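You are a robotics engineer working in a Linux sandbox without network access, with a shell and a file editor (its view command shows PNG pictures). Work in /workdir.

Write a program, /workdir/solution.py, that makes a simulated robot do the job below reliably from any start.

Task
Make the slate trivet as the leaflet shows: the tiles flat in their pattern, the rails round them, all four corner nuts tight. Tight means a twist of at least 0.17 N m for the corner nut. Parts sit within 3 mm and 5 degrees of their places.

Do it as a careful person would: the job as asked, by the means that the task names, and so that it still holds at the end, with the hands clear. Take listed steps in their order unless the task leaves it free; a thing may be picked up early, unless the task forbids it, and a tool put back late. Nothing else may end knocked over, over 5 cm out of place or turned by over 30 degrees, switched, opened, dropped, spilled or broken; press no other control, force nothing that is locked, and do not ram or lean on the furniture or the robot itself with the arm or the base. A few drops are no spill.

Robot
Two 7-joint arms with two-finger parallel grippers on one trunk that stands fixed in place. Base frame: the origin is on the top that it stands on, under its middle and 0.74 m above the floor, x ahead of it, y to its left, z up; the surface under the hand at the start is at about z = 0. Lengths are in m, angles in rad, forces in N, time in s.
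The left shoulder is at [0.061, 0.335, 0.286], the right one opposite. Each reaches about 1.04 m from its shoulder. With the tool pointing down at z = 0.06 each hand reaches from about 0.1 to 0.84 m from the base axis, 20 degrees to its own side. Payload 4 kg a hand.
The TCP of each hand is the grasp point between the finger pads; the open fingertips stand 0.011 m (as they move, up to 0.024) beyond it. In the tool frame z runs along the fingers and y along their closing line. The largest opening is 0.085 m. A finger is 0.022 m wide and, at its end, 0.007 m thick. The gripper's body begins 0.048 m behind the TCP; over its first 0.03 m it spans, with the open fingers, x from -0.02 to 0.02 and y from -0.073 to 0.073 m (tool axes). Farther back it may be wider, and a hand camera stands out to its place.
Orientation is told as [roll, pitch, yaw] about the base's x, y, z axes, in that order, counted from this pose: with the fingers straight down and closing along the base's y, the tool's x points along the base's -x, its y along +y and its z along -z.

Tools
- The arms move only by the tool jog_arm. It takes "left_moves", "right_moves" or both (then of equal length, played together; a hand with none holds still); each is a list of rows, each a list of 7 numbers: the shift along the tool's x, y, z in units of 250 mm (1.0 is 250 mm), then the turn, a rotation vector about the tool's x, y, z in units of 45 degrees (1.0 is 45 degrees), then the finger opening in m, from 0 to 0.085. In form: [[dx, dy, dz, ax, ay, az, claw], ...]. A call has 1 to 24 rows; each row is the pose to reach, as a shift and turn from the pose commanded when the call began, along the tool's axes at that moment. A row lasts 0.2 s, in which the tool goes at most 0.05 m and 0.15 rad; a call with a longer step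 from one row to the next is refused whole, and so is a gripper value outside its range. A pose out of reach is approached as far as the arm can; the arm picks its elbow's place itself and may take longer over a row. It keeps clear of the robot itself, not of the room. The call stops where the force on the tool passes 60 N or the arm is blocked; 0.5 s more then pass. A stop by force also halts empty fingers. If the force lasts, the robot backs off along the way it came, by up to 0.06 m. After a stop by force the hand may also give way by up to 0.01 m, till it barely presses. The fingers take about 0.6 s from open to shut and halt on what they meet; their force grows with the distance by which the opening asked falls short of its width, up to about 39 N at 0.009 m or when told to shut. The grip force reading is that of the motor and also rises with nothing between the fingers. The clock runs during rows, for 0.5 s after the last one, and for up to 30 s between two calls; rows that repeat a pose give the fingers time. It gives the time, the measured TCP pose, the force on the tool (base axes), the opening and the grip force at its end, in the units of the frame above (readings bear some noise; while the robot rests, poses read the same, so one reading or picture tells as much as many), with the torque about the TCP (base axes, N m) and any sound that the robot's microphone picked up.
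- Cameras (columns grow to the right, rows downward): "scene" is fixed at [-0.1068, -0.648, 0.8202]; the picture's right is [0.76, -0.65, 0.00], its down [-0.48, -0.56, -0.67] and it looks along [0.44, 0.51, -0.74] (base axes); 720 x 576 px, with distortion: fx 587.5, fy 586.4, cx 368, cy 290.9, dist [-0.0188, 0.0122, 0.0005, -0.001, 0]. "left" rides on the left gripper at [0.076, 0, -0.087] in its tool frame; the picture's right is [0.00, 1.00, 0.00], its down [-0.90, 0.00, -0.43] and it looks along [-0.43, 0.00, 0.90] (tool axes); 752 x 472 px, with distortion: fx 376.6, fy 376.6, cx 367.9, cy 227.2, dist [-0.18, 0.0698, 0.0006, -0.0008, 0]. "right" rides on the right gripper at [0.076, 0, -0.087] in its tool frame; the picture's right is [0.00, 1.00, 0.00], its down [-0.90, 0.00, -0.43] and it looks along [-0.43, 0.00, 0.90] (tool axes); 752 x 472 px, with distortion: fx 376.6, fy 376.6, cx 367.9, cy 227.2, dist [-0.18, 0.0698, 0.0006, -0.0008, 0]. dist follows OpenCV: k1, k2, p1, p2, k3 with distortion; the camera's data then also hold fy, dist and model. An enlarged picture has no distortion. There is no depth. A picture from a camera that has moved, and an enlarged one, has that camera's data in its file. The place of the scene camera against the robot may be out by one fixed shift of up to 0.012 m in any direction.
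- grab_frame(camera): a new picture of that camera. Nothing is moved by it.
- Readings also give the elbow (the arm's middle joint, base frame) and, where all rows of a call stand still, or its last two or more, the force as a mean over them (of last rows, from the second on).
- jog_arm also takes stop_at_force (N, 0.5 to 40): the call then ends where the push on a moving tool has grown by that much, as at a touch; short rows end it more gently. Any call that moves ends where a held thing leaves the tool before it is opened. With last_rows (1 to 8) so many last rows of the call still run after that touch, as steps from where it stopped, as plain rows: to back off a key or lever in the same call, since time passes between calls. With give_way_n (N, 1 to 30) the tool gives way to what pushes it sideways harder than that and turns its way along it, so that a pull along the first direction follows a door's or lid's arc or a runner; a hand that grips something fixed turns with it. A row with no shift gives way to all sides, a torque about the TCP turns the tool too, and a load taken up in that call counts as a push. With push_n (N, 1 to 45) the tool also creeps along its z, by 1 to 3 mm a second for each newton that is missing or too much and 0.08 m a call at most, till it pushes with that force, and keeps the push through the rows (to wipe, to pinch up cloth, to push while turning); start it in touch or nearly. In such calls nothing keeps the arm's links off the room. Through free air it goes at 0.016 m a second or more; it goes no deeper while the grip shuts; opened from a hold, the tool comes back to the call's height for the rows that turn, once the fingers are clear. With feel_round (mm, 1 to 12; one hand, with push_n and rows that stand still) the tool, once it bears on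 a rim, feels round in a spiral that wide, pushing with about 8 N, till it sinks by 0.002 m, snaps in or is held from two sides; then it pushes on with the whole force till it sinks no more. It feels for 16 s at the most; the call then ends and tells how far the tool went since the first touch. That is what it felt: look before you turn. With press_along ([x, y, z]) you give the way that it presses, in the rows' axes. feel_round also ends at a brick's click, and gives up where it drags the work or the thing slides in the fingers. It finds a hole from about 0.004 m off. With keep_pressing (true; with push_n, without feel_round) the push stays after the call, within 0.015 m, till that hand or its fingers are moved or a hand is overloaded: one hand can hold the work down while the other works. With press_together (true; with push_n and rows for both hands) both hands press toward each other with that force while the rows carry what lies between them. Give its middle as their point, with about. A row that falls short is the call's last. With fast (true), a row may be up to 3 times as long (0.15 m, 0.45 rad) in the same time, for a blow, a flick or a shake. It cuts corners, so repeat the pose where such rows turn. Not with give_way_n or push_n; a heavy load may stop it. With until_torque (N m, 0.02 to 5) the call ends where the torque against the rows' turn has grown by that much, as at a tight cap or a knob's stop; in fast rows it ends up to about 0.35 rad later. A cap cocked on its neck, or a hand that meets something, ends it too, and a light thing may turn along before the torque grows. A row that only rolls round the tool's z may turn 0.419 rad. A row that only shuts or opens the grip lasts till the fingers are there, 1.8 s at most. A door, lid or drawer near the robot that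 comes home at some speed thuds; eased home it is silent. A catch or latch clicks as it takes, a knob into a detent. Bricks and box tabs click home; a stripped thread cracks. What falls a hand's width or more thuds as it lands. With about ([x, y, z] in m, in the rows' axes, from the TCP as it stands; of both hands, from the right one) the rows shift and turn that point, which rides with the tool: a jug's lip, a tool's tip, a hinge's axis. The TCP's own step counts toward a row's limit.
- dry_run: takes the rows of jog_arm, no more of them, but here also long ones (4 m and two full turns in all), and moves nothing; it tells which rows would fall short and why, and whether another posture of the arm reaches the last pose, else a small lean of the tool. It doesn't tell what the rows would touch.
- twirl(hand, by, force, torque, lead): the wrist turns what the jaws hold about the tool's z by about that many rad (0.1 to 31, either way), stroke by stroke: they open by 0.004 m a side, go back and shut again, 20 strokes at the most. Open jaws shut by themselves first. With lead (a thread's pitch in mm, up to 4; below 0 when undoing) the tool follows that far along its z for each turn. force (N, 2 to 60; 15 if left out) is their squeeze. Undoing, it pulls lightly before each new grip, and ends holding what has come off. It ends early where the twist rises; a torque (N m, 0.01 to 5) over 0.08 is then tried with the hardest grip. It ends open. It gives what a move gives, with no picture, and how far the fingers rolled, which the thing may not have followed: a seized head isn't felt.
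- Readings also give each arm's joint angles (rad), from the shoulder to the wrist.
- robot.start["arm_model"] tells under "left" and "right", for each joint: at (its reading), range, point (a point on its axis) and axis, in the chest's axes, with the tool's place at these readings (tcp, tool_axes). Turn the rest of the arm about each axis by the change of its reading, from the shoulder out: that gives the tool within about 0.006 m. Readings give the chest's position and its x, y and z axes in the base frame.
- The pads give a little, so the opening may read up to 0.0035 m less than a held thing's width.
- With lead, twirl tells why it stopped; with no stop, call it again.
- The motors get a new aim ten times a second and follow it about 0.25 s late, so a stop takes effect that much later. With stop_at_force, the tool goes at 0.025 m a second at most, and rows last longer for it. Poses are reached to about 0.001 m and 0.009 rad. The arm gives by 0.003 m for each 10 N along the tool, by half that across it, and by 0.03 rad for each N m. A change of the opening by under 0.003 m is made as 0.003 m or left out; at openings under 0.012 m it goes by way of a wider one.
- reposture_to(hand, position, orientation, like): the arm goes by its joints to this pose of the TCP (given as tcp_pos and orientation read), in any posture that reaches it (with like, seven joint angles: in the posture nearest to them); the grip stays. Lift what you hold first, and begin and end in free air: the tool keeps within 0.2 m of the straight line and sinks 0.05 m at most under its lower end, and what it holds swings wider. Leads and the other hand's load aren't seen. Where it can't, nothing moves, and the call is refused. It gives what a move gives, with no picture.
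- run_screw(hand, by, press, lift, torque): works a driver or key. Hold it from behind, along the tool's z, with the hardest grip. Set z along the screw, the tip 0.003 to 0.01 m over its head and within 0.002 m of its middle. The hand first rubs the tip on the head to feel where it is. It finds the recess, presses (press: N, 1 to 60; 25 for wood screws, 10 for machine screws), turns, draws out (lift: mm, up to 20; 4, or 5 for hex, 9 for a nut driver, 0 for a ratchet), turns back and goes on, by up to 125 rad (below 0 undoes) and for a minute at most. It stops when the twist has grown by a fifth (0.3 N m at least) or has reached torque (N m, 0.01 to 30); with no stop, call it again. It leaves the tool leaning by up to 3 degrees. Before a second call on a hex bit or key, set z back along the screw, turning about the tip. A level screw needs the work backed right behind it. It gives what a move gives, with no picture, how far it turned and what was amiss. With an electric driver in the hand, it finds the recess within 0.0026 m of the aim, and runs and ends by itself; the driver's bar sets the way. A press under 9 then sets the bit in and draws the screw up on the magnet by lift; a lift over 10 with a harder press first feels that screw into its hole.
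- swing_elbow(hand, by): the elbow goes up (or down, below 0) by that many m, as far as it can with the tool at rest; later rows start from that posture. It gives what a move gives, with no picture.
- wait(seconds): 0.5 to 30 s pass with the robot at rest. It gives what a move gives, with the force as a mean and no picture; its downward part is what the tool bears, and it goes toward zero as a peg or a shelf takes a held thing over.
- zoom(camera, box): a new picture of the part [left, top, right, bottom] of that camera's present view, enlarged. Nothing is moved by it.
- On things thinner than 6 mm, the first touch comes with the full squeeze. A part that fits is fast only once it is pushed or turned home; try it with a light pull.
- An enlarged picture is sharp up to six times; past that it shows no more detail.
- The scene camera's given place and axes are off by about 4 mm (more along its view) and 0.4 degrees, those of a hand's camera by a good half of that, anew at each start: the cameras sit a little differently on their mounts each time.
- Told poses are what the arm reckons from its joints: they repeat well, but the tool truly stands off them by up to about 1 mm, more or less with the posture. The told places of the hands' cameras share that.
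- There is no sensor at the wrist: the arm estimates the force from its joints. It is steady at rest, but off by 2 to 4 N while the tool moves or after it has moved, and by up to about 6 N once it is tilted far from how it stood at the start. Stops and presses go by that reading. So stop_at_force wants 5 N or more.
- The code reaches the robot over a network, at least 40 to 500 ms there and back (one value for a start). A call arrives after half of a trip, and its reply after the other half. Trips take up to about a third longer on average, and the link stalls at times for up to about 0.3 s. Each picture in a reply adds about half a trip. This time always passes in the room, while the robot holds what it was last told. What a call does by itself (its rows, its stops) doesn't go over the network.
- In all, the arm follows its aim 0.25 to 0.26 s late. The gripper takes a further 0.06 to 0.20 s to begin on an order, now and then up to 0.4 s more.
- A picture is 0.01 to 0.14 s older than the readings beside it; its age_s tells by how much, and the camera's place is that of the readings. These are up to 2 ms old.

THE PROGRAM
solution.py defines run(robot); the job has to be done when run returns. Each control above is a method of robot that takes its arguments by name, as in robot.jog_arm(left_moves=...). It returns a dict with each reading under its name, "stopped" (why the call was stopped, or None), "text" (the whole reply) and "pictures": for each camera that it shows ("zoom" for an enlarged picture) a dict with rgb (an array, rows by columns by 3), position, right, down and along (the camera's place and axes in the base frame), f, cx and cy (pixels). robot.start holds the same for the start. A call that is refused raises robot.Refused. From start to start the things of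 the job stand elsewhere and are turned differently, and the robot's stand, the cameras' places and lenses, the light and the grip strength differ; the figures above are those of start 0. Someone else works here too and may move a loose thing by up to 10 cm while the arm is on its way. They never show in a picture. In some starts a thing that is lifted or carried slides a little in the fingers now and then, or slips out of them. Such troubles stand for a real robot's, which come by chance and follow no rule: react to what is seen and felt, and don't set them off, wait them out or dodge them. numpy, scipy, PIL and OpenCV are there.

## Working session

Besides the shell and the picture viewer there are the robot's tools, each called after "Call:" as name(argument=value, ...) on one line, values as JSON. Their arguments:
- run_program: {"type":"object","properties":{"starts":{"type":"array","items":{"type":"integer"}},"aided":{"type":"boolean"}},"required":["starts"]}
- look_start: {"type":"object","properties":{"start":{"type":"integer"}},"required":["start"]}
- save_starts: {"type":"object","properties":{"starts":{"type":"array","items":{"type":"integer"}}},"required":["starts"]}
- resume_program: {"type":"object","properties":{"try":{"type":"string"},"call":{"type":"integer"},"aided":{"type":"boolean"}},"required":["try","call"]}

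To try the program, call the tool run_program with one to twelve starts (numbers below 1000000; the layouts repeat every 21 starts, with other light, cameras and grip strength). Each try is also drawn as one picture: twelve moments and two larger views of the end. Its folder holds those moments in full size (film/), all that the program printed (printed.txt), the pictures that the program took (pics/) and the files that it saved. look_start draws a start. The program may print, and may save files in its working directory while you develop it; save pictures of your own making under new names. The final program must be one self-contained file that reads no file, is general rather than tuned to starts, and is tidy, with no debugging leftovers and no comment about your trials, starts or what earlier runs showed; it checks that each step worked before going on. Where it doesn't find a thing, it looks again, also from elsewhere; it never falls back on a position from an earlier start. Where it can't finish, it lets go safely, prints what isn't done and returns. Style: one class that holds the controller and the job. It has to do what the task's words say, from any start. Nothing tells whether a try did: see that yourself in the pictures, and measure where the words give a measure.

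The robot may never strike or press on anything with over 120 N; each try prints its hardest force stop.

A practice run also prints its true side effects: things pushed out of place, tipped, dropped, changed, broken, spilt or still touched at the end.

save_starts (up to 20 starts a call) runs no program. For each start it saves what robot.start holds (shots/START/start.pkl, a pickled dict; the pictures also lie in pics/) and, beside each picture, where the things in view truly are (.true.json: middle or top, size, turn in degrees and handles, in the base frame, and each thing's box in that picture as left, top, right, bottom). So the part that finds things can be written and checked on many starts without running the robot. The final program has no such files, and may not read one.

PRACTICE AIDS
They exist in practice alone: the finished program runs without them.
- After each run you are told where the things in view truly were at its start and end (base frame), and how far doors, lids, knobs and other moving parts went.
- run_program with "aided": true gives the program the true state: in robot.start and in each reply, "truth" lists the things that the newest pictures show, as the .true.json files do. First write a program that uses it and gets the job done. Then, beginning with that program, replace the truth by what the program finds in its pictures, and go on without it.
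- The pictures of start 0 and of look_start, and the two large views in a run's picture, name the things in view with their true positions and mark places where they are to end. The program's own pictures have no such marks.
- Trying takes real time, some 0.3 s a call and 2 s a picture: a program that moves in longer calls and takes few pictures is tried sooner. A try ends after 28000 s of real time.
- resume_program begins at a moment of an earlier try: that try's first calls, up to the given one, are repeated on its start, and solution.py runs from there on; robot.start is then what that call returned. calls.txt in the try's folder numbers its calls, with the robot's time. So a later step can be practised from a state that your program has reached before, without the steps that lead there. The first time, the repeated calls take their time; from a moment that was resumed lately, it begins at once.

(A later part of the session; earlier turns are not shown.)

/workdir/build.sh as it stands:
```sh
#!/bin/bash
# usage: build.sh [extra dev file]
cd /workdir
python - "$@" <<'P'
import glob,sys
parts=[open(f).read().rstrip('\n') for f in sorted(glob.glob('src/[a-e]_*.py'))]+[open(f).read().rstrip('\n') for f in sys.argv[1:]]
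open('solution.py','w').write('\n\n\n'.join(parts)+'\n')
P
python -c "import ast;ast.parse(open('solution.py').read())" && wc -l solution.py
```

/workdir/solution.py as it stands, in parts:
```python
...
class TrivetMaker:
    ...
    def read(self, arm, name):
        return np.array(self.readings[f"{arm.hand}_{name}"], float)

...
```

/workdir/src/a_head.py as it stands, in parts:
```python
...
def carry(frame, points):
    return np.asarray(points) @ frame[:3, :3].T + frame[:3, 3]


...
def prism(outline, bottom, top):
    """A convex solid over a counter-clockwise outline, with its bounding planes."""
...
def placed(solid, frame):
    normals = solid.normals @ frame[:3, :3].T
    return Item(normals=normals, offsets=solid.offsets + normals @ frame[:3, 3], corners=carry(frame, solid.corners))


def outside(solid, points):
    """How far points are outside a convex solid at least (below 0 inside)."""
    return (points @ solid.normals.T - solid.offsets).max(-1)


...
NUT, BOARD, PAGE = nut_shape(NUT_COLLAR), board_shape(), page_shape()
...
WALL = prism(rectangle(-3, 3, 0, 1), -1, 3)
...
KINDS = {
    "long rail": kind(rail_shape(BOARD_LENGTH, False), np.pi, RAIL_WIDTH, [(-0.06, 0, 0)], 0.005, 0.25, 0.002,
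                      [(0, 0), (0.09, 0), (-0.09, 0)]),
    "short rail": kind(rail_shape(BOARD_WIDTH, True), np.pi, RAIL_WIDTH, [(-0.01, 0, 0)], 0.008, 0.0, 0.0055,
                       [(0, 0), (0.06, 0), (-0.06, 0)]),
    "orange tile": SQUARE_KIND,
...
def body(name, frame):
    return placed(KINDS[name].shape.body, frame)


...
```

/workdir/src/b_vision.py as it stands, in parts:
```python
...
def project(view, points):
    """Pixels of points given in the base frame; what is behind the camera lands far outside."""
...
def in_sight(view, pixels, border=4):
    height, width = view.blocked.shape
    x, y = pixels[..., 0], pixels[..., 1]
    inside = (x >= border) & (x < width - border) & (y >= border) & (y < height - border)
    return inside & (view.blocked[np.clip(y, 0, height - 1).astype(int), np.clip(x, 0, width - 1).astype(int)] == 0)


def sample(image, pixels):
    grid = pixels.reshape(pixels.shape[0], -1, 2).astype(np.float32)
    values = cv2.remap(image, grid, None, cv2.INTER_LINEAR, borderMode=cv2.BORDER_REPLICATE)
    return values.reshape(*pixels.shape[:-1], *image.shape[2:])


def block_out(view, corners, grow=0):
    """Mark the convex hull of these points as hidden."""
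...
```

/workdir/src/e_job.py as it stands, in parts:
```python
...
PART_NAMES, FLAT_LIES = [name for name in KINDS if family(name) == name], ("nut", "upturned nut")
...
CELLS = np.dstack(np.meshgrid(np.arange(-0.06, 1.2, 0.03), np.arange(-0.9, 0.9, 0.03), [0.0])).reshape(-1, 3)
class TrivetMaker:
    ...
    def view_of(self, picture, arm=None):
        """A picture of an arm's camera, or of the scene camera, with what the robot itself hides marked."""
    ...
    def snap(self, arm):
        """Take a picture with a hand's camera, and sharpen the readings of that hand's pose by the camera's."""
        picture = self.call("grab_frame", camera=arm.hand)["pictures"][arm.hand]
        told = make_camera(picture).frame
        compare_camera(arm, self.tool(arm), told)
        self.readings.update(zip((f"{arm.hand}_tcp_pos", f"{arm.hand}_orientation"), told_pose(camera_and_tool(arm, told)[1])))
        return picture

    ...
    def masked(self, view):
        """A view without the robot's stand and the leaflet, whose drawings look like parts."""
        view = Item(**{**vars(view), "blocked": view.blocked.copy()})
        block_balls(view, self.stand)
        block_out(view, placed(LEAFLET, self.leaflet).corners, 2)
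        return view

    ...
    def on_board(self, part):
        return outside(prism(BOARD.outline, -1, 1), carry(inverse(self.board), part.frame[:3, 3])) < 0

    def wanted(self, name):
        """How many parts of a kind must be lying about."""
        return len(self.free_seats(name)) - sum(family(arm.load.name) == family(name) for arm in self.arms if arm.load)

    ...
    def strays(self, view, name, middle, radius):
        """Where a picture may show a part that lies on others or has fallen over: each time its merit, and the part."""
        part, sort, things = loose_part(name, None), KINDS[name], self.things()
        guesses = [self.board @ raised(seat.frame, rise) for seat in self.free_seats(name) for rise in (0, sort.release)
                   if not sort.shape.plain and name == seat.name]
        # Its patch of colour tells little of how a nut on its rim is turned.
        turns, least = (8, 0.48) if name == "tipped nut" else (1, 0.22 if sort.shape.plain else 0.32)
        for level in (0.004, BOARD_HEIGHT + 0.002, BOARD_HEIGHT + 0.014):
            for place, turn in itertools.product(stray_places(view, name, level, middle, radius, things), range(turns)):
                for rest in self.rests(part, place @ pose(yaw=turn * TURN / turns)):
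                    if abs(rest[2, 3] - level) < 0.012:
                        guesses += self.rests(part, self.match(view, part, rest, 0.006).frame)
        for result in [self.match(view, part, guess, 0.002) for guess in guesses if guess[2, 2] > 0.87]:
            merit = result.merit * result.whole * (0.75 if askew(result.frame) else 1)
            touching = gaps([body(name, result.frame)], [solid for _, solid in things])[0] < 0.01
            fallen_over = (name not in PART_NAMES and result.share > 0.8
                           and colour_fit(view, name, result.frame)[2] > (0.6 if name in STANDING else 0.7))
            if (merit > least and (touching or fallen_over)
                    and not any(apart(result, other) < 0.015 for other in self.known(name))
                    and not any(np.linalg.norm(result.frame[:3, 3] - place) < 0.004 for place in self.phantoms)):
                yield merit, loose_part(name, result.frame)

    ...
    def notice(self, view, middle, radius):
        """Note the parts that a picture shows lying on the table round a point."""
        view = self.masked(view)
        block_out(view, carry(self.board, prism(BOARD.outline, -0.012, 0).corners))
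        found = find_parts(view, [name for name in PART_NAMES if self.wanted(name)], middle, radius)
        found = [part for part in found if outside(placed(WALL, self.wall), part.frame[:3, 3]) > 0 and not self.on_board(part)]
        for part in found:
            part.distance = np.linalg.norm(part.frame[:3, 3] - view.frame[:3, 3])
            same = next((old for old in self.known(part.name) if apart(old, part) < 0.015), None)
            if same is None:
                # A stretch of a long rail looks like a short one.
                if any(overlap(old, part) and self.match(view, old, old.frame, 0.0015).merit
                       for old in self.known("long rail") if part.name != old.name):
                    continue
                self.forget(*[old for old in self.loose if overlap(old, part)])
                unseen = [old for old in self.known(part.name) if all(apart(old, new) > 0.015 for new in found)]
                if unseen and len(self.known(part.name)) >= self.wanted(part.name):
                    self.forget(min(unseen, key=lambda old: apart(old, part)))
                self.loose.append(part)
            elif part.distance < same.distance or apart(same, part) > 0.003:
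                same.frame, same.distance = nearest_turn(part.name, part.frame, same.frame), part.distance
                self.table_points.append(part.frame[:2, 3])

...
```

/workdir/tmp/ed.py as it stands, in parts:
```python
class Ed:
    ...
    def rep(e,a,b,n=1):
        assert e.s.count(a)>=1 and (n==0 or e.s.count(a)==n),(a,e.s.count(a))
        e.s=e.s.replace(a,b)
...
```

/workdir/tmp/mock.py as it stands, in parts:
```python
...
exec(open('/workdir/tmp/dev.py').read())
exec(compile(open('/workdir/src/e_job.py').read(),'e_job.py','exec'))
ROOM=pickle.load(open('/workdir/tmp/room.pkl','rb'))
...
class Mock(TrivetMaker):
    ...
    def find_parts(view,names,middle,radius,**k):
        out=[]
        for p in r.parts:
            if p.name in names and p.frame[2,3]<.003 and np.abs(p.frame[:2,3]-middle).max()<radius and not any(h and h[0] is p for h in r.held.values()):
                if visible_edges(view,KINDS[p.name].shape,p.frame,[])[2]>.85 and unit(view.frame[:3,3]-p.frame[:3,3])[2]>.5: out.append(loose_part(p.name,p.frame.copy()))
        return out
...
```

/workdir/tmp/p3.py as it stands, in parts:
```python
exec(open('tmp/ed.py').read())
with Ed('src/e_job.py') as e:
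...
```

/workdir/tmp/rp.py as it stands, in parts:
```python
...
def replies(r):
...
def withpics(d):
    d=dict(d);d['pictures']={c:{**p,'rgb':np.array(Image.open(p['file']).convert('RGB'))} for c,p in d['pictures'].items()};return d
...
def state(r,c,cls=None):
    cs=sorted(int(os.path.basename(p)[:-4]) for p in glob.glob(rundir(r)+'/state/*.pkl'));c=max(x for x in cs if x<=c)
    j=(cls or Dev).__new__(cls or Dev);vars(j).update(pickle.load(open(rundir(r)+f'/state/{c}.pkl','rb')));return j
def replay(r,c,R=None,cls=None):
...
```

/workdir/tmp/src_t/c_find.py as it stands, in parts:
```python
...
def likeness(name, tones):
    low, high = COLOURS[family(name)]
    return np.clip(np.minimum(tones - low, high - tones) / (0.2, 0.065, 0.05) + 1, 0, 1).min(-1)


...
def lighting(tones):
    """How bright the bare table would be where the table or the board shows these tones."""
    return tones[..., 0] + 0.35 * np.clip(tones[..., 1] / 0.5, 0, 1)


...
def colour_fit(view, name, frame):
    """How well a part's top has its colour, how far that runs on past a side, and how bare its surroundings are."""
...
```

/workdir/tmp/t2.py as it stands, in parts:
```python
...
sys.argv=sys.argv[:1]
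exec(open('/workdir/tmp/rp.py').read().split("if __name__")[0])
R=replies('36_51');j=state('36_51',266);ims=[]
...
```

View /workdir/tmp/a.png

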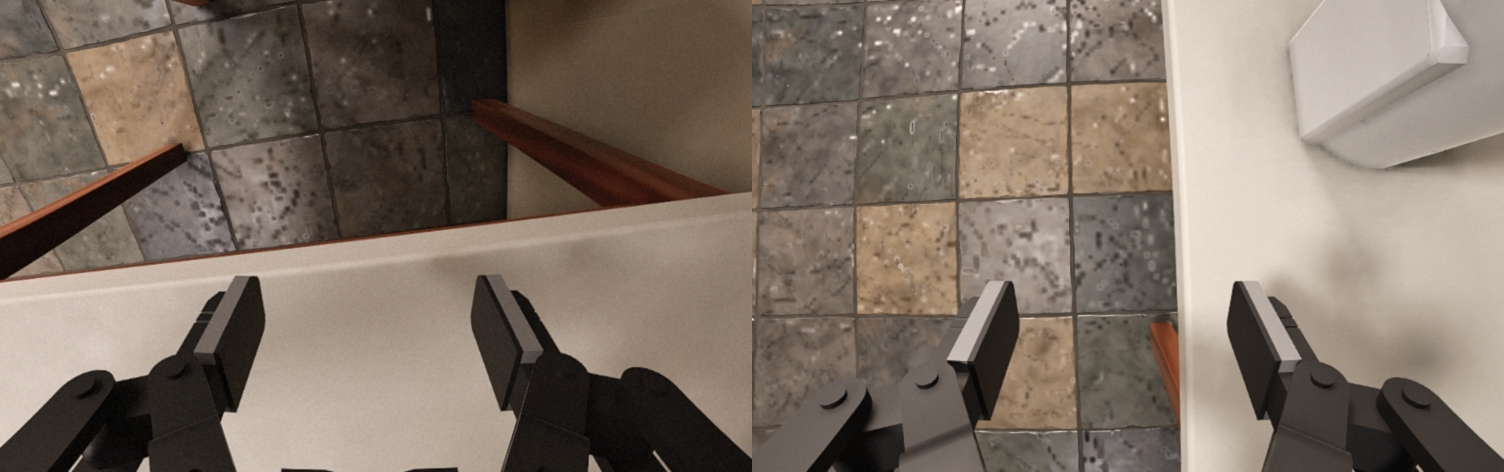

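```bash
cd /workdir && cat src/b_vision.py src/d_arm.py
```

```text
# ---------------------------------------------------------------- pictures

# Tones are the logs of brightness, of red over blue and of red over green.
TONE_MIX = np.array([[1 / 3, 1, 1], [1 / 3, 0, -1], [1 / 3, -1, 0]], np.float32)
STEP = 0.5


def make_camera(picture):
    """The camera of a picture, with a mask for what is hidden from it."""
    frame = pose(*picture["position"])
    frame[:3, :3] = Rotation.from_matrix(np.transpose([picture["right"], picture["down"], picture["along"]])).as_matrix()
    return Item(frame=frame, blocked=np.zeros(np.shape(picture["rgb"])[:2], np.uint8),
                focal=np.array([picture["f"], picture.get("fy", picture["f"])], float),
                centre=np.array([picture["cx"], picture["cy"]], float),
                dist=np.array(picture.get("dist", np.zeros(5)), float))


def make_view(picture):
    """A picture with its camera."""
    rgb = np.asarray(picture["rgb"], np.float32) + 12
    return Item(**vars(make_camera(picture)), light=rgb ** 1.8, tones=np.log(rgb) @ TONE_MIX)


def project(view, points):
    """Pixels of points given in the base frame; what is behind the camera lands far outside."""
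    local = (points - view.frame[:3, 3]) @ view.frame[:3, :3]
    depth = np.maximum(local[..., 2], 1e-3)
    x, y = np.clip(local[..., 0] / depth, -4, 4), np.clip(local[..., 1] / depth, -4, 4)
    k1, k2, p1, p2, k3 = view.dist
    rr = x * x + y * y
    held = np.minimum(rr, 2.2)
    radial = 1 + held * (k1 + held * (k2 + held * k3))
    bent = np.stack([x * radial + 2 * p1 * x * y + p2 * (rr + 2 * x * x),
                     y * radial + p1 * (rr + 2 * y * y) + 2 * p2 * x * y], -1)
    return np.where(local[..., 2:] > 1e-3, bent * view.focal + view.centre, -1e4)


def in_sight(view, pixels, border=4):
    height, width = view.blocked.shape
    x, y = pixels[..., 0], pixels[..., 1]
    inside = (x >= border) & (x < width - border) & (y >= border) & (y < height - border)
    return inside & (view.blocked[np.clip(y, 0, height - 1).astype(int), np.clip(x, 0, width - 1).astype(int)] == 0)


def sample(image, pixels):
    grid = pixels.reshape(pixels.shape[0], -1, 2).astype(np.float32)
    values = cv2.remap(image, grid, None, cv2.INTER_LINEAR, borderMode=cv2.BORDER_REPLICATE)
    return values.reshape(*pixels.shape[:-1], *image.shape[2:])


def block_out(view, corners, grow=0):
    """Mark the convex hull of these points as hidden."""
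    ahead = (corners - view.frame[:3, 3]) @ view.frame[:3, 2] > 0.01
    if ahead.sum() >= 3:
        hull = cv2.convexHull(project(view, corners[ahead]).round().astype(np.int32))
        cv2.fillConvexPoly(view.blocked, hull, 1)
        if grow:
            cv2.polylines(view.blocked, [hull], True, 1, 2 * grow)


def block_fingers(view, tool, opening):
    grow = int(round(view.focal[0] / 110))
    for solid in finger_solids(tool, opening):
        block_out(view, solid.corners, grow)
    side, tip = opening / 2, tip_length(opening)
    inner = [(0.014, side + 0.002, tip - 0.04), (0.014, side + 0.014, tip - 0.04), (0.019, 0.006, -0.075), (0.019, 0.025, -0.075)]
    outer = [(0.014, side + 0.01, tip - 0.047), (0.014, side + 0.031, tip - 0.046), (0.014, 0.025, -0.075), (0.014, 0.066, -0.075)]
    palm = [(0.0375, y, z) for y in (0, 0.015) for z in (-0.0646, -0.075)]
    for link, sign in itertools.product((inner, outer, palm), (1, -1)):
        block_out(view, carry(tool, [(face * x, sign * y, z) for x, y, z in link for face in (1, -1)]), grow)


def block_balls(view, balls):
    """Mark what these balls (x, y, z, radius) hide."""
    for *centre, radius in balls:
        away = centre - view.frame[:3, 3]
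        if np.linalg.norm(away) > 1.2 * radius:
            across = unit(np.cross(away, view.frame[:3, 1]))
            ring = circle(0, 0, radius / np.sqrt(1 - radius ** 2 / (away @ away)), 12)
            block_out(view, centre + ring @ np.array([across, unit(np.cross(away, across))]))


def visible_edges(view, model, frame, blockers):
    """The pieces of a model's edges that the camera sees, which of them form its outline, and what share of it."""
    eye, edges = carry(inverse(frame), view.frame[:3, 3]), model.edges
    sight = unit(eye - edges[:, :3])
    first, second = (sight * edges[:, 7:10]).sum(1), (sight * edges[:, 10:13]).sum(1)
    outline = ((first > 0) != (second > 0)) | ((edges[:, 13] != EDGE) & (first > 0.12))
    keep = np.abs((sight * edges[:, 3:6]).sum(1)) < 0.9
    for solid in model.solids:
        keep &= ~hides(solid, edges[:, :3], eye, -2 * BEVEL)
    facing = max(1, (keep & outline).sum())
    # Beside a neighbour a top edge is all that shows of the outline; a taller neighbour's shadow may lie over it.
    for solid in blockers:
        beside, above = (outside(solid, carry(frame, edges[:, :3] + 0.004 * edges[:, 10:13] + rise * UP)) < 0
                         for rise in (-0.002, 0.002))
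        outline |= beside & (edges[:, 9] > 0.99) & (first > 0.12)
        keep &= ~(beside & above)
    keep &= outline | ((np.minimum(first, second) > 0.12) & ((edges[:, 7:10] * edges[:, 10:13]).sum(1) < 0.8))
    for sign in (-1, 1):
        ends = carry(frame, edges[:, :3] + sign * edges[:, 3:6] * edges[:, 6:7])
        keep &= in_sight(view, project(view, ends))
        for solid in blockers:
            keep &= ~hides(solid, ends + 0.0015 * UP, view.frame[:3, 3], 0.0004)
    return edges[keep], outline[keep], min(1.0, (keep & outline).sum() / facing)


def edge_pixels(view, edges, frame):
    """Nine pixels along each piece of edge, and its normal in the picture, which points away from the model's middle."""
    spread = np.linspace(-1, 1, 9)[None, :, None]
    pixels = project(view, carry(frame, edges[:, None, :3] + spread * (edges[:, 3:6] * edges[:, 6:7])[:, None]))
    normals = unit(pixels[:, -1] - pixels[:, 0])[:, ::-1] * (-1, 1)
    inward = ((pixels[:, 4] - project(view, frame[:3, 3])) * normals).sum(1, keepdims=True) < 0
    return pixels, np.where(inward, -normals, normals)


def edge_responses(view, edges, pixels, normals, reach):
    """The contrast found across each piece of edge at each offset."""
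    pad, count = 8, int(np.ceil(reach / STEP))
    offsets = np.arange(-count - pad, count + pad + 1) * STEP
    spots = pixels[:, None] + offsets[None, :, None, None] * normals[:, None, None]
    profile = sample(view.light, spots).mean(2)
    level = ndimage.uniform_filter1d(ndimage.maximum_filter1d(profile, 2 * pad + 1, axis=1), 3, axis=1)
    slopes = ndimage.gaussian_filter1d(profile, 1.5, axis=1, order=1) / level
    steps = 4 * np.linalg.norm(slopes @ TONE_MIX * (1, 1.6, 2.2), axis=2)
    lines = 14 * (ndimage.gaussian_filter1d(profile, 2.0, axis=1, order=2) / level).mean(2)
    response = np.where(edges[:, 13:] == LINE, np.maximum(lines, 0), steps) * in_sight(view, spots[:, :, 4], 1)
    return offsets[pad:-pad], response[:, pad:-pad]


def belonging(view, model, frame, edges, normals, offsets):
    """How far an edge at each offset counts for a plain model: the colour of its top has to run right up to it.

    That tells its own edges from those of shadows and of neighbours.
    """
    inward = edges * np.r_[0.65, 0.65, 0, np.ones(11)] + np.eye(14)[2] * model.top
    own = sample(view.tones, edge_pixels(view, inward, frame)[0]).mean(1, keepdims=True)
    behind = np.r_[offsets[0] + STEP * np.arange(-16, 0), offsets] - 2
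    spots = edge_pixels(view, edges, frame)[0][:, None] + behind[None, :, None, None] * normals[:, None, None]
    unlike = (((sample(view.tones, spots).mean(2) - own) / (0.2, 0.12, 0.08)) ** 2).sum(2)
    alike = np.exp(-0.5 * ndimage.maximum_filter1d(unlike, 17, axis=1)[:, 8:-8])
    return (0.25 + 0.75 * alike) * np.where(edges[:, 9:10] > 0.99, 1.0, 0.6)


def best_match(jacobian, strengths, offsets, slack, finest):
    """The change of pose that lays most edge pieces on found edges, by a search from coarse to fine."""
    dice, index = np.random.default_rng(0), np.arange(len(jacobian))
    changes = np.vstack([np.zeros(6), dice.normal(size=(1500, 6)) * slack])
    width = max(finest, offsets[-1] / 6)
    while True:
        span = int(np.ceil(1.5 * width / STEP))
        dome = -0.4 * (np.arange(-span, span + 1) * STEP / width) ** 2
        near = ndimage.grey_dilation(strengths, structure=dome[None], mode="constant").clip(0)
        near[:, [0, -1]] = 0
        bins = np.clip((changes @ jacobian.T - offsets[0]) / STEP + 0.5, 0, len(offsets) - 1).astype(int)
        score = near[index, bins].sum(1) - 0.15 * ((changes / slack) ** 2).sum(1)
        changes = changes[np.argsort(-score)[:50]]
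        if width <= finest:
            return changes[0]
        scaled = jacobian * slack / (0.6 * width)
        spread = np.linalg.cholesky(np.linalg.inv(scaled.T @ scaled / len(scaled) + 4 * np.eye(6)))
        changes = np.vstack([changes, changes.repeat(30, 0) + dice.normal(size=(1500, 6)) @ spread.T * slack])
        width = max(finest, 0.6 * width)


def fit(view, model, frame, slack, blockers=()):
    """Fit a model to the edges of a picture.

    slack gives, for each shift and turn in the model's own axes, how far the guess may be out.
    The result holds the pose, the share of the outline that was found, and how strongly the edges support it.
    """
    slack, start = np.maximum(np.array(slack, float), 1e-7), frame
    finest = max(0.7, 0.00025 * view.focal[0] / np.linalg.norm(frame[:3, 3] - view.frame[:3, 3]))
    for stage, leeway in enumerate((slack, slack / 4, slack * 0)):
        edges, outline, whole = visible_edges(view, model, frame, blockers)
        if outline.sum() < 4:
            return Item(frame=start, share=0.0, support=0.0, whole=0.0, seen=0)
        pixels, normals = edge_pixels(view, edges, frame)
        nudges = [project(view, carry(frame @ screw(1e-5 * axis), edges[:, :3])) for axis in np.eye(6)]
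        jacobian = np.stack([((nudged - pixels[:, 4]) * normals).sum(1) / 1e-5 for nudged in nudges], 1)
        reach = min(70, 2.2 * np.linalg.norm(jacobian * leeway, axis=1).max() + 3 * finest)
        offsets, response = edge_responses(view, edges, pixels, normals, reach)
        peaks = np.where(response >= ndimage.maximum_filter1d(response, 3), response, 0)
        worth = belonging(view, model, frame, edges, normals, offsets) if model.plain else np.where(outline, 1.0, 0.4)[:, None]
        strengths = worth * peaks ** 2 / (peaks ** 2 + 0.1 ** 2)
        if stage < 2:
            frame = frame @ screw(best_match(jacobian, strengths, offsets, leeway, finest))
    drift, change, index = unscrew(inverse(start) @ frame), np.zeros(6), np.arange(len(edges))
    for _ in range(6):
        nearness = np.exp(-0.5 * ((offsets - (jacobian @ change)[:, None]) / finest) ** 2)
        best = np.clip((strengths * nearness).argmax(1), 1, len(offsets) - 2)
        before, peak, after = (response[index, best + k] for k in (-1, 0, 1))
        found = offsets[best] + STEP * np.clip(0.5 * (before - after) / np.minimum(before - 2 * peak + after, -1e-6), -1, 1)
        miss = (found - jacobian @ change) / finest
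        weight = strengths[index, best] / (1 + miss ** 2) ** 2 / finest ** 2
        normal = jacobian.T @ (weight[:, None] * jacobian) + np.diag(1 / slack ** 2)
        change = np.linalg.solve(normal, jacobian.T @ (weight * found) - drift / slack ** 2)
    # The two edges of a narrow joint between tiles blur into one, which lies a little outside.
    good = (np.abs(miss - 0.8) < 3.2 if model.plain else np.abs(miss) < 1.6) & (peaks[index, best] > 0.06)
    # A long part matches along its sides wherever it slides, so the least supported direction caps the share.
    across = unit(jacobian[:, :2])
    weakest = eigvalsh(*(across[pieces].T @ across[pieces] + 1.5 * np.eye(2) for pieces in (good & outline, outline)))[0]
    return Item(frame=frame @ screw(change), share=min(good[outline].mean(), weakest + 0.3), whole=whole, edges=edges,
                support=weight.sum() * finest ** 2 / outline.sum(), seen=int(outline.sum()), good=good, outline=outline,
                normals=normals, pixels=pixels[:, 4] + normals * found[:, None])


def misses(view, result, frame):
    """By how many millimetres the edges found in a fit miss the model, were it at this pose."""
    points = carry(frame, result.edges[result.good, :3])
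    across = ((project(view, points) - result.pixels[result.good]) * result.normals[result.good]).sum(1)
    return 1000 * across * np.linalg.norm(points - view.frame[:3, 3], axis=1) / view.focal[0]
# ---------------------------------------------------------------- the arms
#
# A station tells a tool's pose as its arm sees it: bearing and distance of the wrist from the shoulder, height of
# the TCP, roll (0 with the camera on the far side), lean outward and lean sideways.

BEARING, REACH, HEIGHT, ROLL, OUTWARD, SIDEWAYS = range(6)
EASY_POSTURE = np.array([0, 0.55, 0, 1.6, 0, np.pi - 2.15, 0])
JOINT_MARGINS = np.array([[0.1, 1.4, 0.1, 0.25, 0.1, 0.1, 0.1], [0.1, 0.65, 0.1, 0.02, 0.1, 0.1, 0.1]])


def tool_pose(readings, hand):
    turn = Rotation.from_euler("xyz", readings[f"{hand}_orientation"]).as_matrix()
    return stacked(turn, np.array(readings[f"{hand}_tcp_pos"], float)) @ TOOL_DOWN


def told_pose(tool):
    """Position and orientation of a tool in the robot's terms."""
    return tool[:3, 3].tolist(), Rotation.from_matrix((tool @ TOOL_DOWN)[:3, :3]).as_euler("xyz").tolist()


def make_arm(hand, start):
    """An arm's joints, its state, and its camera in tool axes."""
    model, chest = start["arm_model"][hand], np.array(start["chest position"], float)
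    axes, points, tool = unit(np.array(model["axis"])), np.array(model["point"]), pose(*model["tcp"])
    tool[:3, :3] = Rotation.from_matrix(np.transpose(model["tool_axes"])).as_matrix()
    camera, aim = make_camera(start["pictures"][hand]), tool_pose(start, hand)
    camera.frame = inverse(aim) @ camera.frame
    block_fingers(camera, np.eye(4), WIDE_OPEN)
    arm = Item(hand=hand, chest=chest, axes=axes, points=points, zero=np.array(model["at"]), tool=tool,
               limits=np.transpose(model["range"]) + JOINT_MARGINS * [[1], [-1]], sign=np.sign(axes[0, 2]),
               shoulder=chest + (*points[0, :2], points[1, 2]), aim=aim, claw=WIDE_OPEN, load=None, mishaps=[],
               camera=camera, mount=np.eye(4), tint=None, pairs=[], offsets=None)
    compare_camera(arm, aim, aim @ camera.frame)
    return arm


def compare_camera(arm, tool, told):
    """Fit how the told poses of a hand's camera and tool differ: by an offset in camera axes and one in base axes."""
    arm.pairs.append(np.c_[told[:3, :3], np.diag([1, 1, 0]), shortfall(tool @ arm.camera.frame, told).reshape(2, 3).T])
    rates, differences = np.hsplit(np.vstack(arm.pairs), [6])
    arm.offsets = np.linalg.solve(rates.T @ rates + 0.03 * np.eye(6), rates.T @ differences)


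def camera_and_tool(arm, told):
    """Where a hand's camera and tool are by the camera's told pose, which is steadier than the readings."""
    shift, turn = arm.offsets[3:].T
    frame = stacked(Rotation.from_rotvec(-turn).as_matrix() @ told[:3, :3], told[:3, 3] - shift)
    return frame @ arm.mount, frame @ inverse(arm.camera.frame @ screw(arm.offsets[:3].T.ravel()))


def kinematics(arm, angles):
    """For stacks of joint angles: a point on each joint's axis, the axes, and the tool's pose."""
    turn, shift, points, axes = np.tile(np.eye(3), (*angles.shape[:-1], 1, 1)), arm.chest, [], []
    for axis, point, by in zip(arm.axes, arm.points, np.moveaxis(angles - arm.zero, -1, 0)[..., None, None]):
        points.append(turn @ point + shift)
        axes.append(turn @ axis)
        cross = np.array([[0, -axis[2], axis[1]], [axis[2], 0, -axis[0]], [-axis[1], axis[0], 0]])
        turn = turn @ (np.eye(3) + np.sin(by) * cross + (1 - np.cos(by)) * (cross @ cross))
        shift = points[-1] - turn @ point
    return np.stack(points, -2), np.stack(axes, -2), stacked(turn, shift) @ arm.tool


def stacked(turns, shifts):
    frames = np.tile(np.eye(4), (*shifts.shape[:-1], 1, 1))
    frames[..., :3, :3], frames[..., :3, 3] = turns, shifts
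    return frames


def shortfall(tools, goals):
    """The shifts and (small) turns that are missing from tools to goals."""
    turns = np.cross(tools[..., :3, :3], goals[..., :3, :3], axis=-2).sum(-1) / 2
    return np.concatenate([goals[..., :3, 3] - tools[..., :3, 3], turns], -1)


def follow(arm, angles, path):
    """The joint angles along a path of tool poses: the arm moves its joints as little as it can."""
    out = []
    for goals in path:
        for _ in range(2):
            points, axes, tools = kinematics(arm, angles)
            rates = np.concatenate([np.cross(axes, tools[..., None, :3, 3] - points), axes], -1)
            pull = np.linalg.solve(rates.swapaxes(-1, -2) @ rates + 1e-5 * np.eye(6), shortfall(tools, goals)[..., None])
            angles = angles + np.clip((rates @ pull)[..., 0], -0.5, 0.5)
        out.append(angles)
    return np.array(out)


def reaches(arm, angles, goals, spare=0.0):
    """Whether these joint angles reach the goals and keep this far within their limits."""
    missed = np.abs(shortfall(kinematics(arm, angles)[2], goals)).max(-1)
    return (missed < 0.003) & ((angles > arm.limits[0] + spare) & (angles < arm.limits[1] - spare)).all(-1)


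def about_vertical(angles):
    return Rotation.from_rotvec(np.outer(angles, UP))


def tools_at(arm, stations):
    bearing, reach, height, roll, outward, sideways = stations.reshape(-1, 6).T
    lean = Rotation.from_rotvec(np.c_[sideways, -outward, 0 * roll])
    turns = (about_vertical(bearing) * lean * about_vertical(np.pi + roll)).as_matrix() @ TOOL_DOWN[:3, :3]
    wrists = arm.shoulder[:2] + reach[:, None] * np.c_[np.cos(bearing), np.sin(bearing)]
    return stacked(turns, np.c_[wrists + HAND_LENGTH * turns[:, :2, 2], height]).reshape(*stations.shape[:-1], 4, 4)


def stations_of(arm, tools):
    flat = tools.reshape(-1, 4, 4)
    wrists = flat[:, :3, 3] - HAND_LENGTH * flat[:, :3, 2] - arm.shoulder
    bearing = np.arctan2(wrists[:, 1], wrists[:, 0])
    local = about_vertical(-bearing).as_matrix() @ flat[:, :3, :3]
    lean = unit(np.cross(DOWN, local[:, :, 2])) * np.arccos(np.clip(-local[:, 2:, 2], -1, 1))
    upright = Rotation.from_rotvec(-lean).as_matrix() @ local
    return np.c_[bearing, np.hypot(*wrists[:, :2].T), flat[:, 2, 3], np.arctan2(upright[:, 1, 0], upright[:, 0, 0]),
                 -lean[:, 1], lean[:, 0]].reshape(*tools.shape[:-2], 6)


def postures(arm, stations):
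    """The joint angles with which an arm, its elbow up at first, arrives at these stations."""
    angles = EASY_POSTURE + np.outer(stations[:, BEARING], np.eye(7)[0] * arm.sign)
    steps = np.linspace(stations_of(arm, kinematics(arm, angles)[2]), stations, 8)[[1, 2, 3, 4, 5, 6, 7, 7]]
    return follow(arm, angles, tools_at(arm, steps))[-1]


def leg(arm, start, end):
    """The stations, a row apart, on the straight way from one station to another."""
    probe = tools_at(arm, np.linspace(start, end, 25))
    steps = shortfall(probe[:-1], probe[1:])
    rows = 24 * max(np.linalg.norm(steps[:, :3], axis=1).max() / ROW_SHIFT,
                    np.linalg.norm(steps[:, 3:], axis=1).max() / ROW_TURN)
    return np.linspace(start, end, int(np.ceil(rows - 0.01)) + 1)[1:]


def way_length(starts, ends):
    """About how many seconds the tool takes between stations."""
    return np.abs((ends - starts) * (2.5, 5, 5, 1.5, 1.5, 1.5)).max(-1)


def beads(a, b, count, radius):
    """Balls (x, y, z, radius) strung from a to b; a and b may be stacks of points."""
    a, b = np.asarray(a, float)[..., None, :], np.asarray(b, float)[..., None, :]
    centres = a + (b - a) * np.linspace(0, 1, count)[:, None]
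    return np.concatenate([centres, np.full((*centres.shape[:-1], 1), radius)], -1)


def hand_balls(opening):
    """Balls that cover a gripper and its camera, in tool axes."""
    tip, side = tip_length(opening), opening / 2
    pairs = [(0.006, side + 0.004, tip - 0.005, 0.006), (-0.006, side + 0.004, tip - 0.005, 0.006),
             (0, side + 0.006, tip - 0.022, 0.012), (0, side + 0.016, tip - 0.052, 0.018),
             (0, 0.044 + 0.25 * side, -0.066, 0.020), (0, 0.02, -0.07, 0.026),
             (0.082, 0.014, -0.098, 0.02), (0.082, 0.036, -0.098, 0.018), (0.055, 0.028, -0.15, 0.024)]
    single = [(0, 0, -0.1, 0.044), (-0.036, 0, -0.1, 0.018), (0, 0, -0.12, 0.054)]
    single += [(0, 0, -z, 0.048) for z in (0.15, 0.185, 0.22, 0.26)]
    return np.array(single + [(x, sign * y, z, radius) for x, y, z, radius in pairs for sign in (1, -1)])


def load_balls(name, grip):
    """Balls along the outline of a held part, in tool axes."""
    model = KINDS[name].shape
    ring = np.c_[model.outline, np.full(len(model.outline), model.top / 2)][::1 if KINDS[name].period else 6]
    points = np.vstack([np.linspace(a, b, 1 + int(np.linalg.norm(b - a) / 0.03), endpoint=False)
                        for a, b in zip(ring, np.roll(ring, -1, 0))])
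    return np.c_[carry(inverse(grip), points), np.full(len(points), model.top / 2)]


def arm_balls(arm, angles, local):
    """Balls that cover an arm at stacks of joint angles, together with balls given in tool axes."""
    points, _, tools = kinematics(arm, angles)
    centres = local[:, :3] @ tools[..., :3, :3].swapaxes(-1, -2) + tools[..., None, :3, 3]
    hand = np.concatenate([centres, np.broadcast_to(local[:, 3:], (*centres.shape[:-1], 1))], -1)
    shoulder, elbow, wrist = np.moveaxis(points[..., [1, 3, 5], :], -2, 0)
    return np.concatenate([beads(shoulder, elbow, 8, 0.058)[..., 3:, :], beads(elbow, wrist, 7, 0.054)[..., 1:, :], hand], -2)


def stand_balls(shoulders):
    """Balls that cover the columns of the arms and the mast between them."""
    columns = [beads(shoulder * (1, 1, 0), shoulder, 8, 0.054) for shoulder in shoulders]
    bracket = [beads((0.057, 0.012 * side, 0.09), (-0.11, 0.02 * side, 0.09), 10, 0.018) for side in (1, -1)]
    mast = [beads((0, 0, 0.005), (0, 0, 0.045), 3, 0.051), beads((0.015, 0, 0.12), (-0.17, 0, 0.85), 22, 0.03)]
    return np.vstack(columns + bracket + mast)


def furniture(leaflet, wall, shoulders):
    """The leaflet, the wall, and the room for a shelf along the wall wherever no arm stands close to it."""
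    close = [x for x, y, _ in carry(inverse(wall), shoulders) if y > -0.25]
    spans = [(-3, min(close) - 0.55), (max(close) + 0.55, 3)] if close else [(-3, 3)]
    shelves = [prism(rectangle(*span, -SHELF_DEPTH, 0), SHELF_HEIGHT, 3) for span in spans]
    return [placed(LEAFLET, leaflet)] + [placed(solid, wall) for solid in [WALL, *shelves]]


def ball_gaps(balls, others):
    """How far each ball of a stack is from the nearest of the other balls."""
    nearest = (cdist(balls[..., :3].reshape(-1, 3), others[:, :3]) - others[:, 3]).min(1)
    return nearest.reshape(balls.shape[:-1]) - balls[..., 3]


def lowest(balls):
    return (balls[..., 2] - balls[..., 3]).min(-1)
```

```bash
cd /workdir && ./build.sh && python - <<'E'
import ast,re,collections
s=open('solution.py').read();t=ast.parse(s)
names=collections.Counter(re.findall(r'[A-Za-z_]\w*',s))
defs=[]
for n in ast.walk(t):
    if isinstance(n,(ast.FunctionDef,ast.ClassDef)): defs.append(n.name)
for n in t.body:
    if isinstance(n,ast.Assign):
        for x in ast.walk(n):
            if isinstance(x,ast.Name) and isinstance(x.ctx,ast.Store): defs.append(x.id)
    if isinstance(n,(ast.Import,ast.ImportFrom)):
        defs+= [a.asname or a.name for a in n.names]
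print('unused',[d for d in defs if names[d]<2])
print('long',[(i+1,len(l)) for i,l in enumerate(s.split('\n')) if len(l)>132])
print(max(map(len,s.split('\n'))), sum(len(l)>120 for l in s.split('\n')))
print([l for l in s.split('\n') if re.search(r'open\(|pickle|truth|trial|start \d|debug|TODO',l)])
E
python -m pyflakes solution.py 2>&1 | head; grep -c "^class " solution.py
```

```text
2342 solution.py
unused ['__init__', 'SIDEWAYS']
long []
132 56
['                self.reopen(other)', '    def reopen(self, seat):', '                part = self.reopen(seat)', '            self.reopen(seat).name, seat.rounds = "upturned nut", 0']
python3.13: No module named pyflakes
1
```

```bash
cd /workdir && export OMP_NUM_THREADS=1 OPENBLAS_NUM_THREADS=1 && cat > tmp/t4.py <<'E'
exec(open('/workdir/tmp/rp.py').read())
for d in sorted(glob.glob('/workdir/runs/03[016]_*')):
    run=os.path.basename(d).replace('_start','_')
    cs=sorted(int(os.path.basename(p)[:-4]) for p in glob.glob(d+'/state/*.pkl'))
    seen={}
    for c in cs:
        j=pickle.load(open(d+f'/state/{c}.pkl','rb'))
        for p in j['loose']:
            x,y=p.frame[:2,3]
            if abs(y)>0.64 or x<-0.03: seen.setdefault((p.name,round(float(x),2),round(float(y),2)),c)
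    print(run,len(cs),seen)
E
python tmp/t4.py; grep -h "isn't where it was\|did not close\|met something" runs/03[016]_*/printed.txt | sed 's/.*\] //' | sort | uniq -c
```

```text
030_22 80 {}
030_24 89 {('beige tile', -0.28, -0.19): 123, ('beige tile', -0.31, -0.28): 293}
030_25 73 {('beige tile', 0.25, -0.64): 40, ('orange tile', 0.36, -0.66): 40, ('black tile', 0.54, -0.7): 40}
030_27 87 {}
030_29 78 {}
030_31 74 {}
030_49 93 {}
030_55 90 {}
031_33 126 {}
031_35 80 {}
031_37 71 {}
031_38 82 {('grey tile', -0.14, 0.1): 28}
031_40 67 {}
031_47 120 {}
031_48 66 {}
031_53 79 {}
031_60 69 {}
031_62 74 {}
036_42 67 {}
036_44 73 {}
036_51 69 {('black tile', 0.51, 0.71): 29, ('beige tile', 0.24, -0.73): 344, ('beige tile', 0.23, -0.73): 354, ('grey tile', 0.16, -0.8): 371, ('beige tile', 0.24, -0.79): 371, ('grey tile', 0.16, -0.81): 378, ('beige tile', -0.08, 0.15): 406}
036_54 94 {}
036_57 80 {}
036_69 77 {}
036_74 79 {}
036_83 79 {}
     13 the beige tile isn't where it was
     26 the black tile isn't where it was
      2 the fingers did not close on the beige tile as they should
      1 the fingers did not close on the long rail as they should
      3 the fingers did not close on the nut as they should
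      2 the grey tile isn't where it was
      2 the long rail isn't where it was
      2 the nut isn't where it was
      1 the upturned nut isn't where it was
```

```bash
cd /workdir && export OMP_NUM_THREADS=1 OPENBLAS_NUM_THREADS=1 && cat > tmp/t5.py <<'E'
exec(open('/workdir/tmp/rp.py').read())
rows=[]
for run in sys.argv[2:]:
    R=replies(run);n=0
    for c,(k,a,d) in R.items():
        if k!='grab_frame': continue
        h=a['camera']
        if d[h+'_tcp_pos'][2]<0.18: continue
        n+=1
        if n>26: break
        try: j=state(run,max(c,45))
        except ValueError: continue
        j.readings.update(d);arm=j.arms[h=='right']
        view=j.masked(j.view_of(withpics(d)['pictures'][h],arm))
        block_out(view, carry(j.board, prism(BOARD.outline, -0.012, 0).corners))
        middle=view.frame[:2,3]+0.12*view.frame[:2,2]
        for p in find_parts(view,PART_NAMES,middle,0.47):
            if outside(placed(WALL,j.wall),p.frame[:3,3])<=0 or j.on_board(p): continue
            model=KINDS[p.name].shape;outline,normals=model.outline,model.body.normals[:-2,:2];mid=(outline+np.roll(outline,-1,0))/2
            def at(pts):
                px=project(view,carry(p.frame,np.c_[pts,np.zeros(len(pts))]));return sample(view.tones,px[None])[0]-view.tint,in_sight(view,px)
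            out=[]
            for ds in ((0.014,0.024),(0.03,0.045,0.06)):
                ring,seen=at(np.vstack([q+dd*normals for q in (outline,mid) for dd in ds]))
                ring=ring[seen]
                white=np.array([np.percentile(lighting(ring),70),0,0]) if len(ring) else np.zeros(3)
                out+=[white[0],likeness('table',ring-white).mean(),np.median(np.abs(ring[:,1])),likeness('table',ring).mean()]
            rows.append((run,c,p.name,*p.frame[:2,3],*colour_fit(view,p.name,p.frame),*out))
pickle.dump(rows,open(sys.argv[1],'wb'))
E
(timeout 560 python tmp/t5.py tmp/ph0.pkl 30_24 31_38 38_51 31_33 36_54 30_22 36_83 & timeout 560 python tmp/t5.py tmp/ph1.pkl 36_51 30_25 31_47 30_49 36_57 31_35 36_69; wait) 2>&1 | tail -5
python - <<'E'
import pickle,numpy as np
rows=pickle.load(open('/workdir/tmp/ph0.pkl','rb'))+pickle.load(open('/workdir/tmp/ph1.pkl','rb'))
ph=[r for r in rows if abs(r[4])>0.63 or r[3]<-0.03]
re=[r for r in rows if not(abs(r[4])>0.63 or r[3]<-0.03)]
f=lambda r:'%s %d %-12s'%r[:3]+' '.join('%6.2f'%x for x in r[3:])
print('x y match spill bare | white tab hue abs | white tab hue abs')
for r in ph: print(f(r))
A=np.array([r[3:] for r in re]);print(len(A))
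for q in (0.5,2,5,20,50,95,99.5): print(q,np.nanpercentile(A,q,axis=0).round(2))
for r in sorted(re,key=lambda r:r[9])[:12]: print(f(r))
E
```

```text
x y match spill bare | white tab hue abs | white tab hue abs
30_24 115 beige tile   -0.28  -0.19   0.96   0.68   0.78  -0.55   0.78   0.09   0.23  -0.59   0.68   0.09   0.12
31_38 28 grey tile    -0.14   0.10   0.58   0.00   0.80  -0.67   0.80   0.08   0.05  -0.62   0.65   0.06   0.11
38_51 344 beige tile   -0.08   0.15   0.74   0.14   0.89  -0.17   0.89   0.05   0.83   0.12   0.52   0.03   0.70
36_51 284 beige tile   -0.08   0.15   0.69   0.27   0.90  -0.16   0.90   0.04   0.84   0.13   0.53   0.04   0.71
36_51 294 grey tile    -0.13   0.36   0.81   0.39   1.00  -0.14   1.00   0.03   0.94   0.08   0.84   0.03   0.89
36_51 314 grey tile    -0.07   0.74   0.68   0.40   0.87  -0.40   0.87   0.05   0.64  -0.25   0.75   0.05   0.55
30_25 22 beige tile    0.25  -0.64   1.00   0.00   1.00   0.05   1.00   0.01   1.00   0.07   1.00   0.01   1.00
30_25 22 orange tile   0.36  -0.66   1.00   0.00   1.00   0.00   1.00   0.01   1.00   0.03   1.00   0.01   1.00
30_25 32 beige tile    0.25  -0.64   1.00   0.00   1.00  -0.00   1.00   0.01   1.00   0.02   1.00   0.01   1.00
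30_25 32 black tile    0.54  -0.70   1.00   0.00   1.00  -0.04   1.00   0.01   1.00  -0.00   1.00   0.01   1.00
30_25 32 orange tile   0.36  -0.66   1.00   0.00   1.00  -0.01   1.00   0.01   1.00   0.02   1.00   0.00   1.00
30_25 38 black tile    0.54  -0.70   1.00   0.00   1.00  -0.04   1.00   0.01   1.00  -0.03   1.00   0.00   1.00
30_25 38 orange tile   0.36  -0.66   1.00   0.00   1.00  -0.02   1.00   0.01   1.00   0.01   1.00   0.01   1.00
30_25 38 beige tile    0.25  -0.64   1.00   0.00   1.00   0.01   1.00   0.01   1.00   0.03   1.00   0.02   1.00
30_25 40 beige tile    0.25  -0.64   0.98   0.00   1.00  -0.15   1.00   0.04   0.99  -0.06   1.00   0.02   0.99
30_25 40 orange tile   0.36  -0.66   0.99   0.00   0.98  -0.27   0.98   0.05   0.92  -0.19   0.99   0.04   0.98
811
0.5 [ 0.02 -0.55  0.    0.    0.71 -0.42  0.7   0.    0.62 -0.39  0.59  0.
  0.57]
2 [ 0.03 -0.53  0.22  0.    0.82 -0.28  0.81  0.01  0.8  -0.24  0.71  0.01
  0.69]
5 [ 0.07 -0.5   0.71  0.    0.88 -0.21  0.86  0.01  0.86 -0.16  0.78  0.01
  0.77]
20 [ 0.17 -0.34  0.99  0.    0.95 -0.07  0.94  0.01  0.94 -0.04  0.89  0.01
  0.89]
50 [0.33 0.02 1.   0.   1.   0.   1.   0.02 1.   0.02 0.98 0.02 0.98]
95 [0.72 0.35 1.   0.29 1.   0.13 1.   0.06 1.   0.14 1.   0.05 1.  ]
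99.5 [0.93 0.51 1.   0.64 1.   0.2  1.   0.09 1.   0.22 1.   0.08 1.  ]
31_38 369 nut           0.52  -0.28   1.00   0.00   0.53  -0.42   0.43   0.17   0.40  -0.28   0.39   0.48   0.36
31_47 176 nut           0.76  -0.27   0.17   0.00   0.62  -0.26   0.62   0.12   0.62  -0.16   0.75   0.11   0.75
31_38 22 short rail    0.42   0.20   1.00   0.00   0.69   0.01   0.62   0.02   0.62  -0.00   0.93   0.01   0.93
36_54 242 beige tile    0.44  -0.38   1.00   0.00   0.64  -0.01   0.64   0.02   0.64   0.02   0.79   0.02   0.79
30_22 22 beige tile    0.40  -0.25   1.00   0.00   0.71  -0.09   0.70   0.03   0.70  -0.12   0.73   0.04   0.73
30_25 20 beige tile    0.59   0.26   1.00   0.00   0.71  -0.03   0.71   0.01   0.71  -0.02   1.00   0.01   1.00
31_47 352 black tile    0.20  -0.23   0.91   0.00   0.71  -0.10   0.71   0.10   0.69  -0.07   0.96   0.06   0.95
36_83 19 orange tile   0.20   0.02   1.00   0.00   0.75   0.06   0.75   0.08   0.75  -0.01   0.88   0.06   0.88
30_25 32 short rail    0.42  -0.38   1.00   0.00   0.81  -0.10   0.75   0.03   0.75   0.09   0.81   0.03   0.86
36_83 29 short rail    0.37  -0.25   1.00   0.00   0.76   0.01   0.76   0.03   0.76   0.13   0.84   0.03   1.00
31_47 717 beige tile    0.37   0.54   0.96   0.77   0.77  -0.61   0.77   0.04   0.08  -0.63   0.87   0.04   0.11
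36_57 154 green tile    0.15  -0.32   1.00   0.00   0.78  -0.24   0.78   0.10   0.73  -0.23   0.77   0.11   0.77
```

```bash
cd /workdir && export OMP_NUM_THREADS=1 OPENBLAS_NUM_THREADS=1 && python - <<'E'
exec(open('tmp/ed.py').read())
with Ed('src/e_job.py') as e:
    e.rep('''    def wanted(self, name):''','''    def in_work_area(self, part):
        """Whether a part is between the robot's stand and the wall; beyond the table, floor tiles look like parts."""
        return part.frame[0, 3] > CELLS[0, 0] and outside(placed(WALL, self.wall), part.frame[:3, 3]) > 0

    def wanted(self, name):''')
    e.rep('''if outside(placed(WALL, self.wall), part.frame[:3, 3]) > 0 and not self.on_board(part)]''','''if self.in_work_area(part) and not self.on_board(part)]''')
    e.rep('''if (merit > least and (touching or fallen_over)
''','''if (merit > least and (touching or fallen_over) and self.in_work_area(result)
''')
E
./build.sh && cp -r src src_bak_039 && cp solution.py tmp/solution_039.py && timeout 300 python tmp/mock.py 3 2>&1 | tail -3; tail -5 solution.py
```

```text
2346 solution.py
 1205.7 s  costly pick nut [ 0.265  -0.2812] 40 left [-1.25  0.64  0.03 -1.15 -0.    0.  ] relay False
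 1446.0 s  the trivet is finished
== start 3.0: clock 1446 cpu 27 calls 444 pics 103 repost 5 drags 14 minroom (0.016, 157, 0.016)
        self.say(f"not done: {', '.join(undone)}" if undone else "the trivet is finished")


def run(robot):
    TrivetMaker(robot).work()
```

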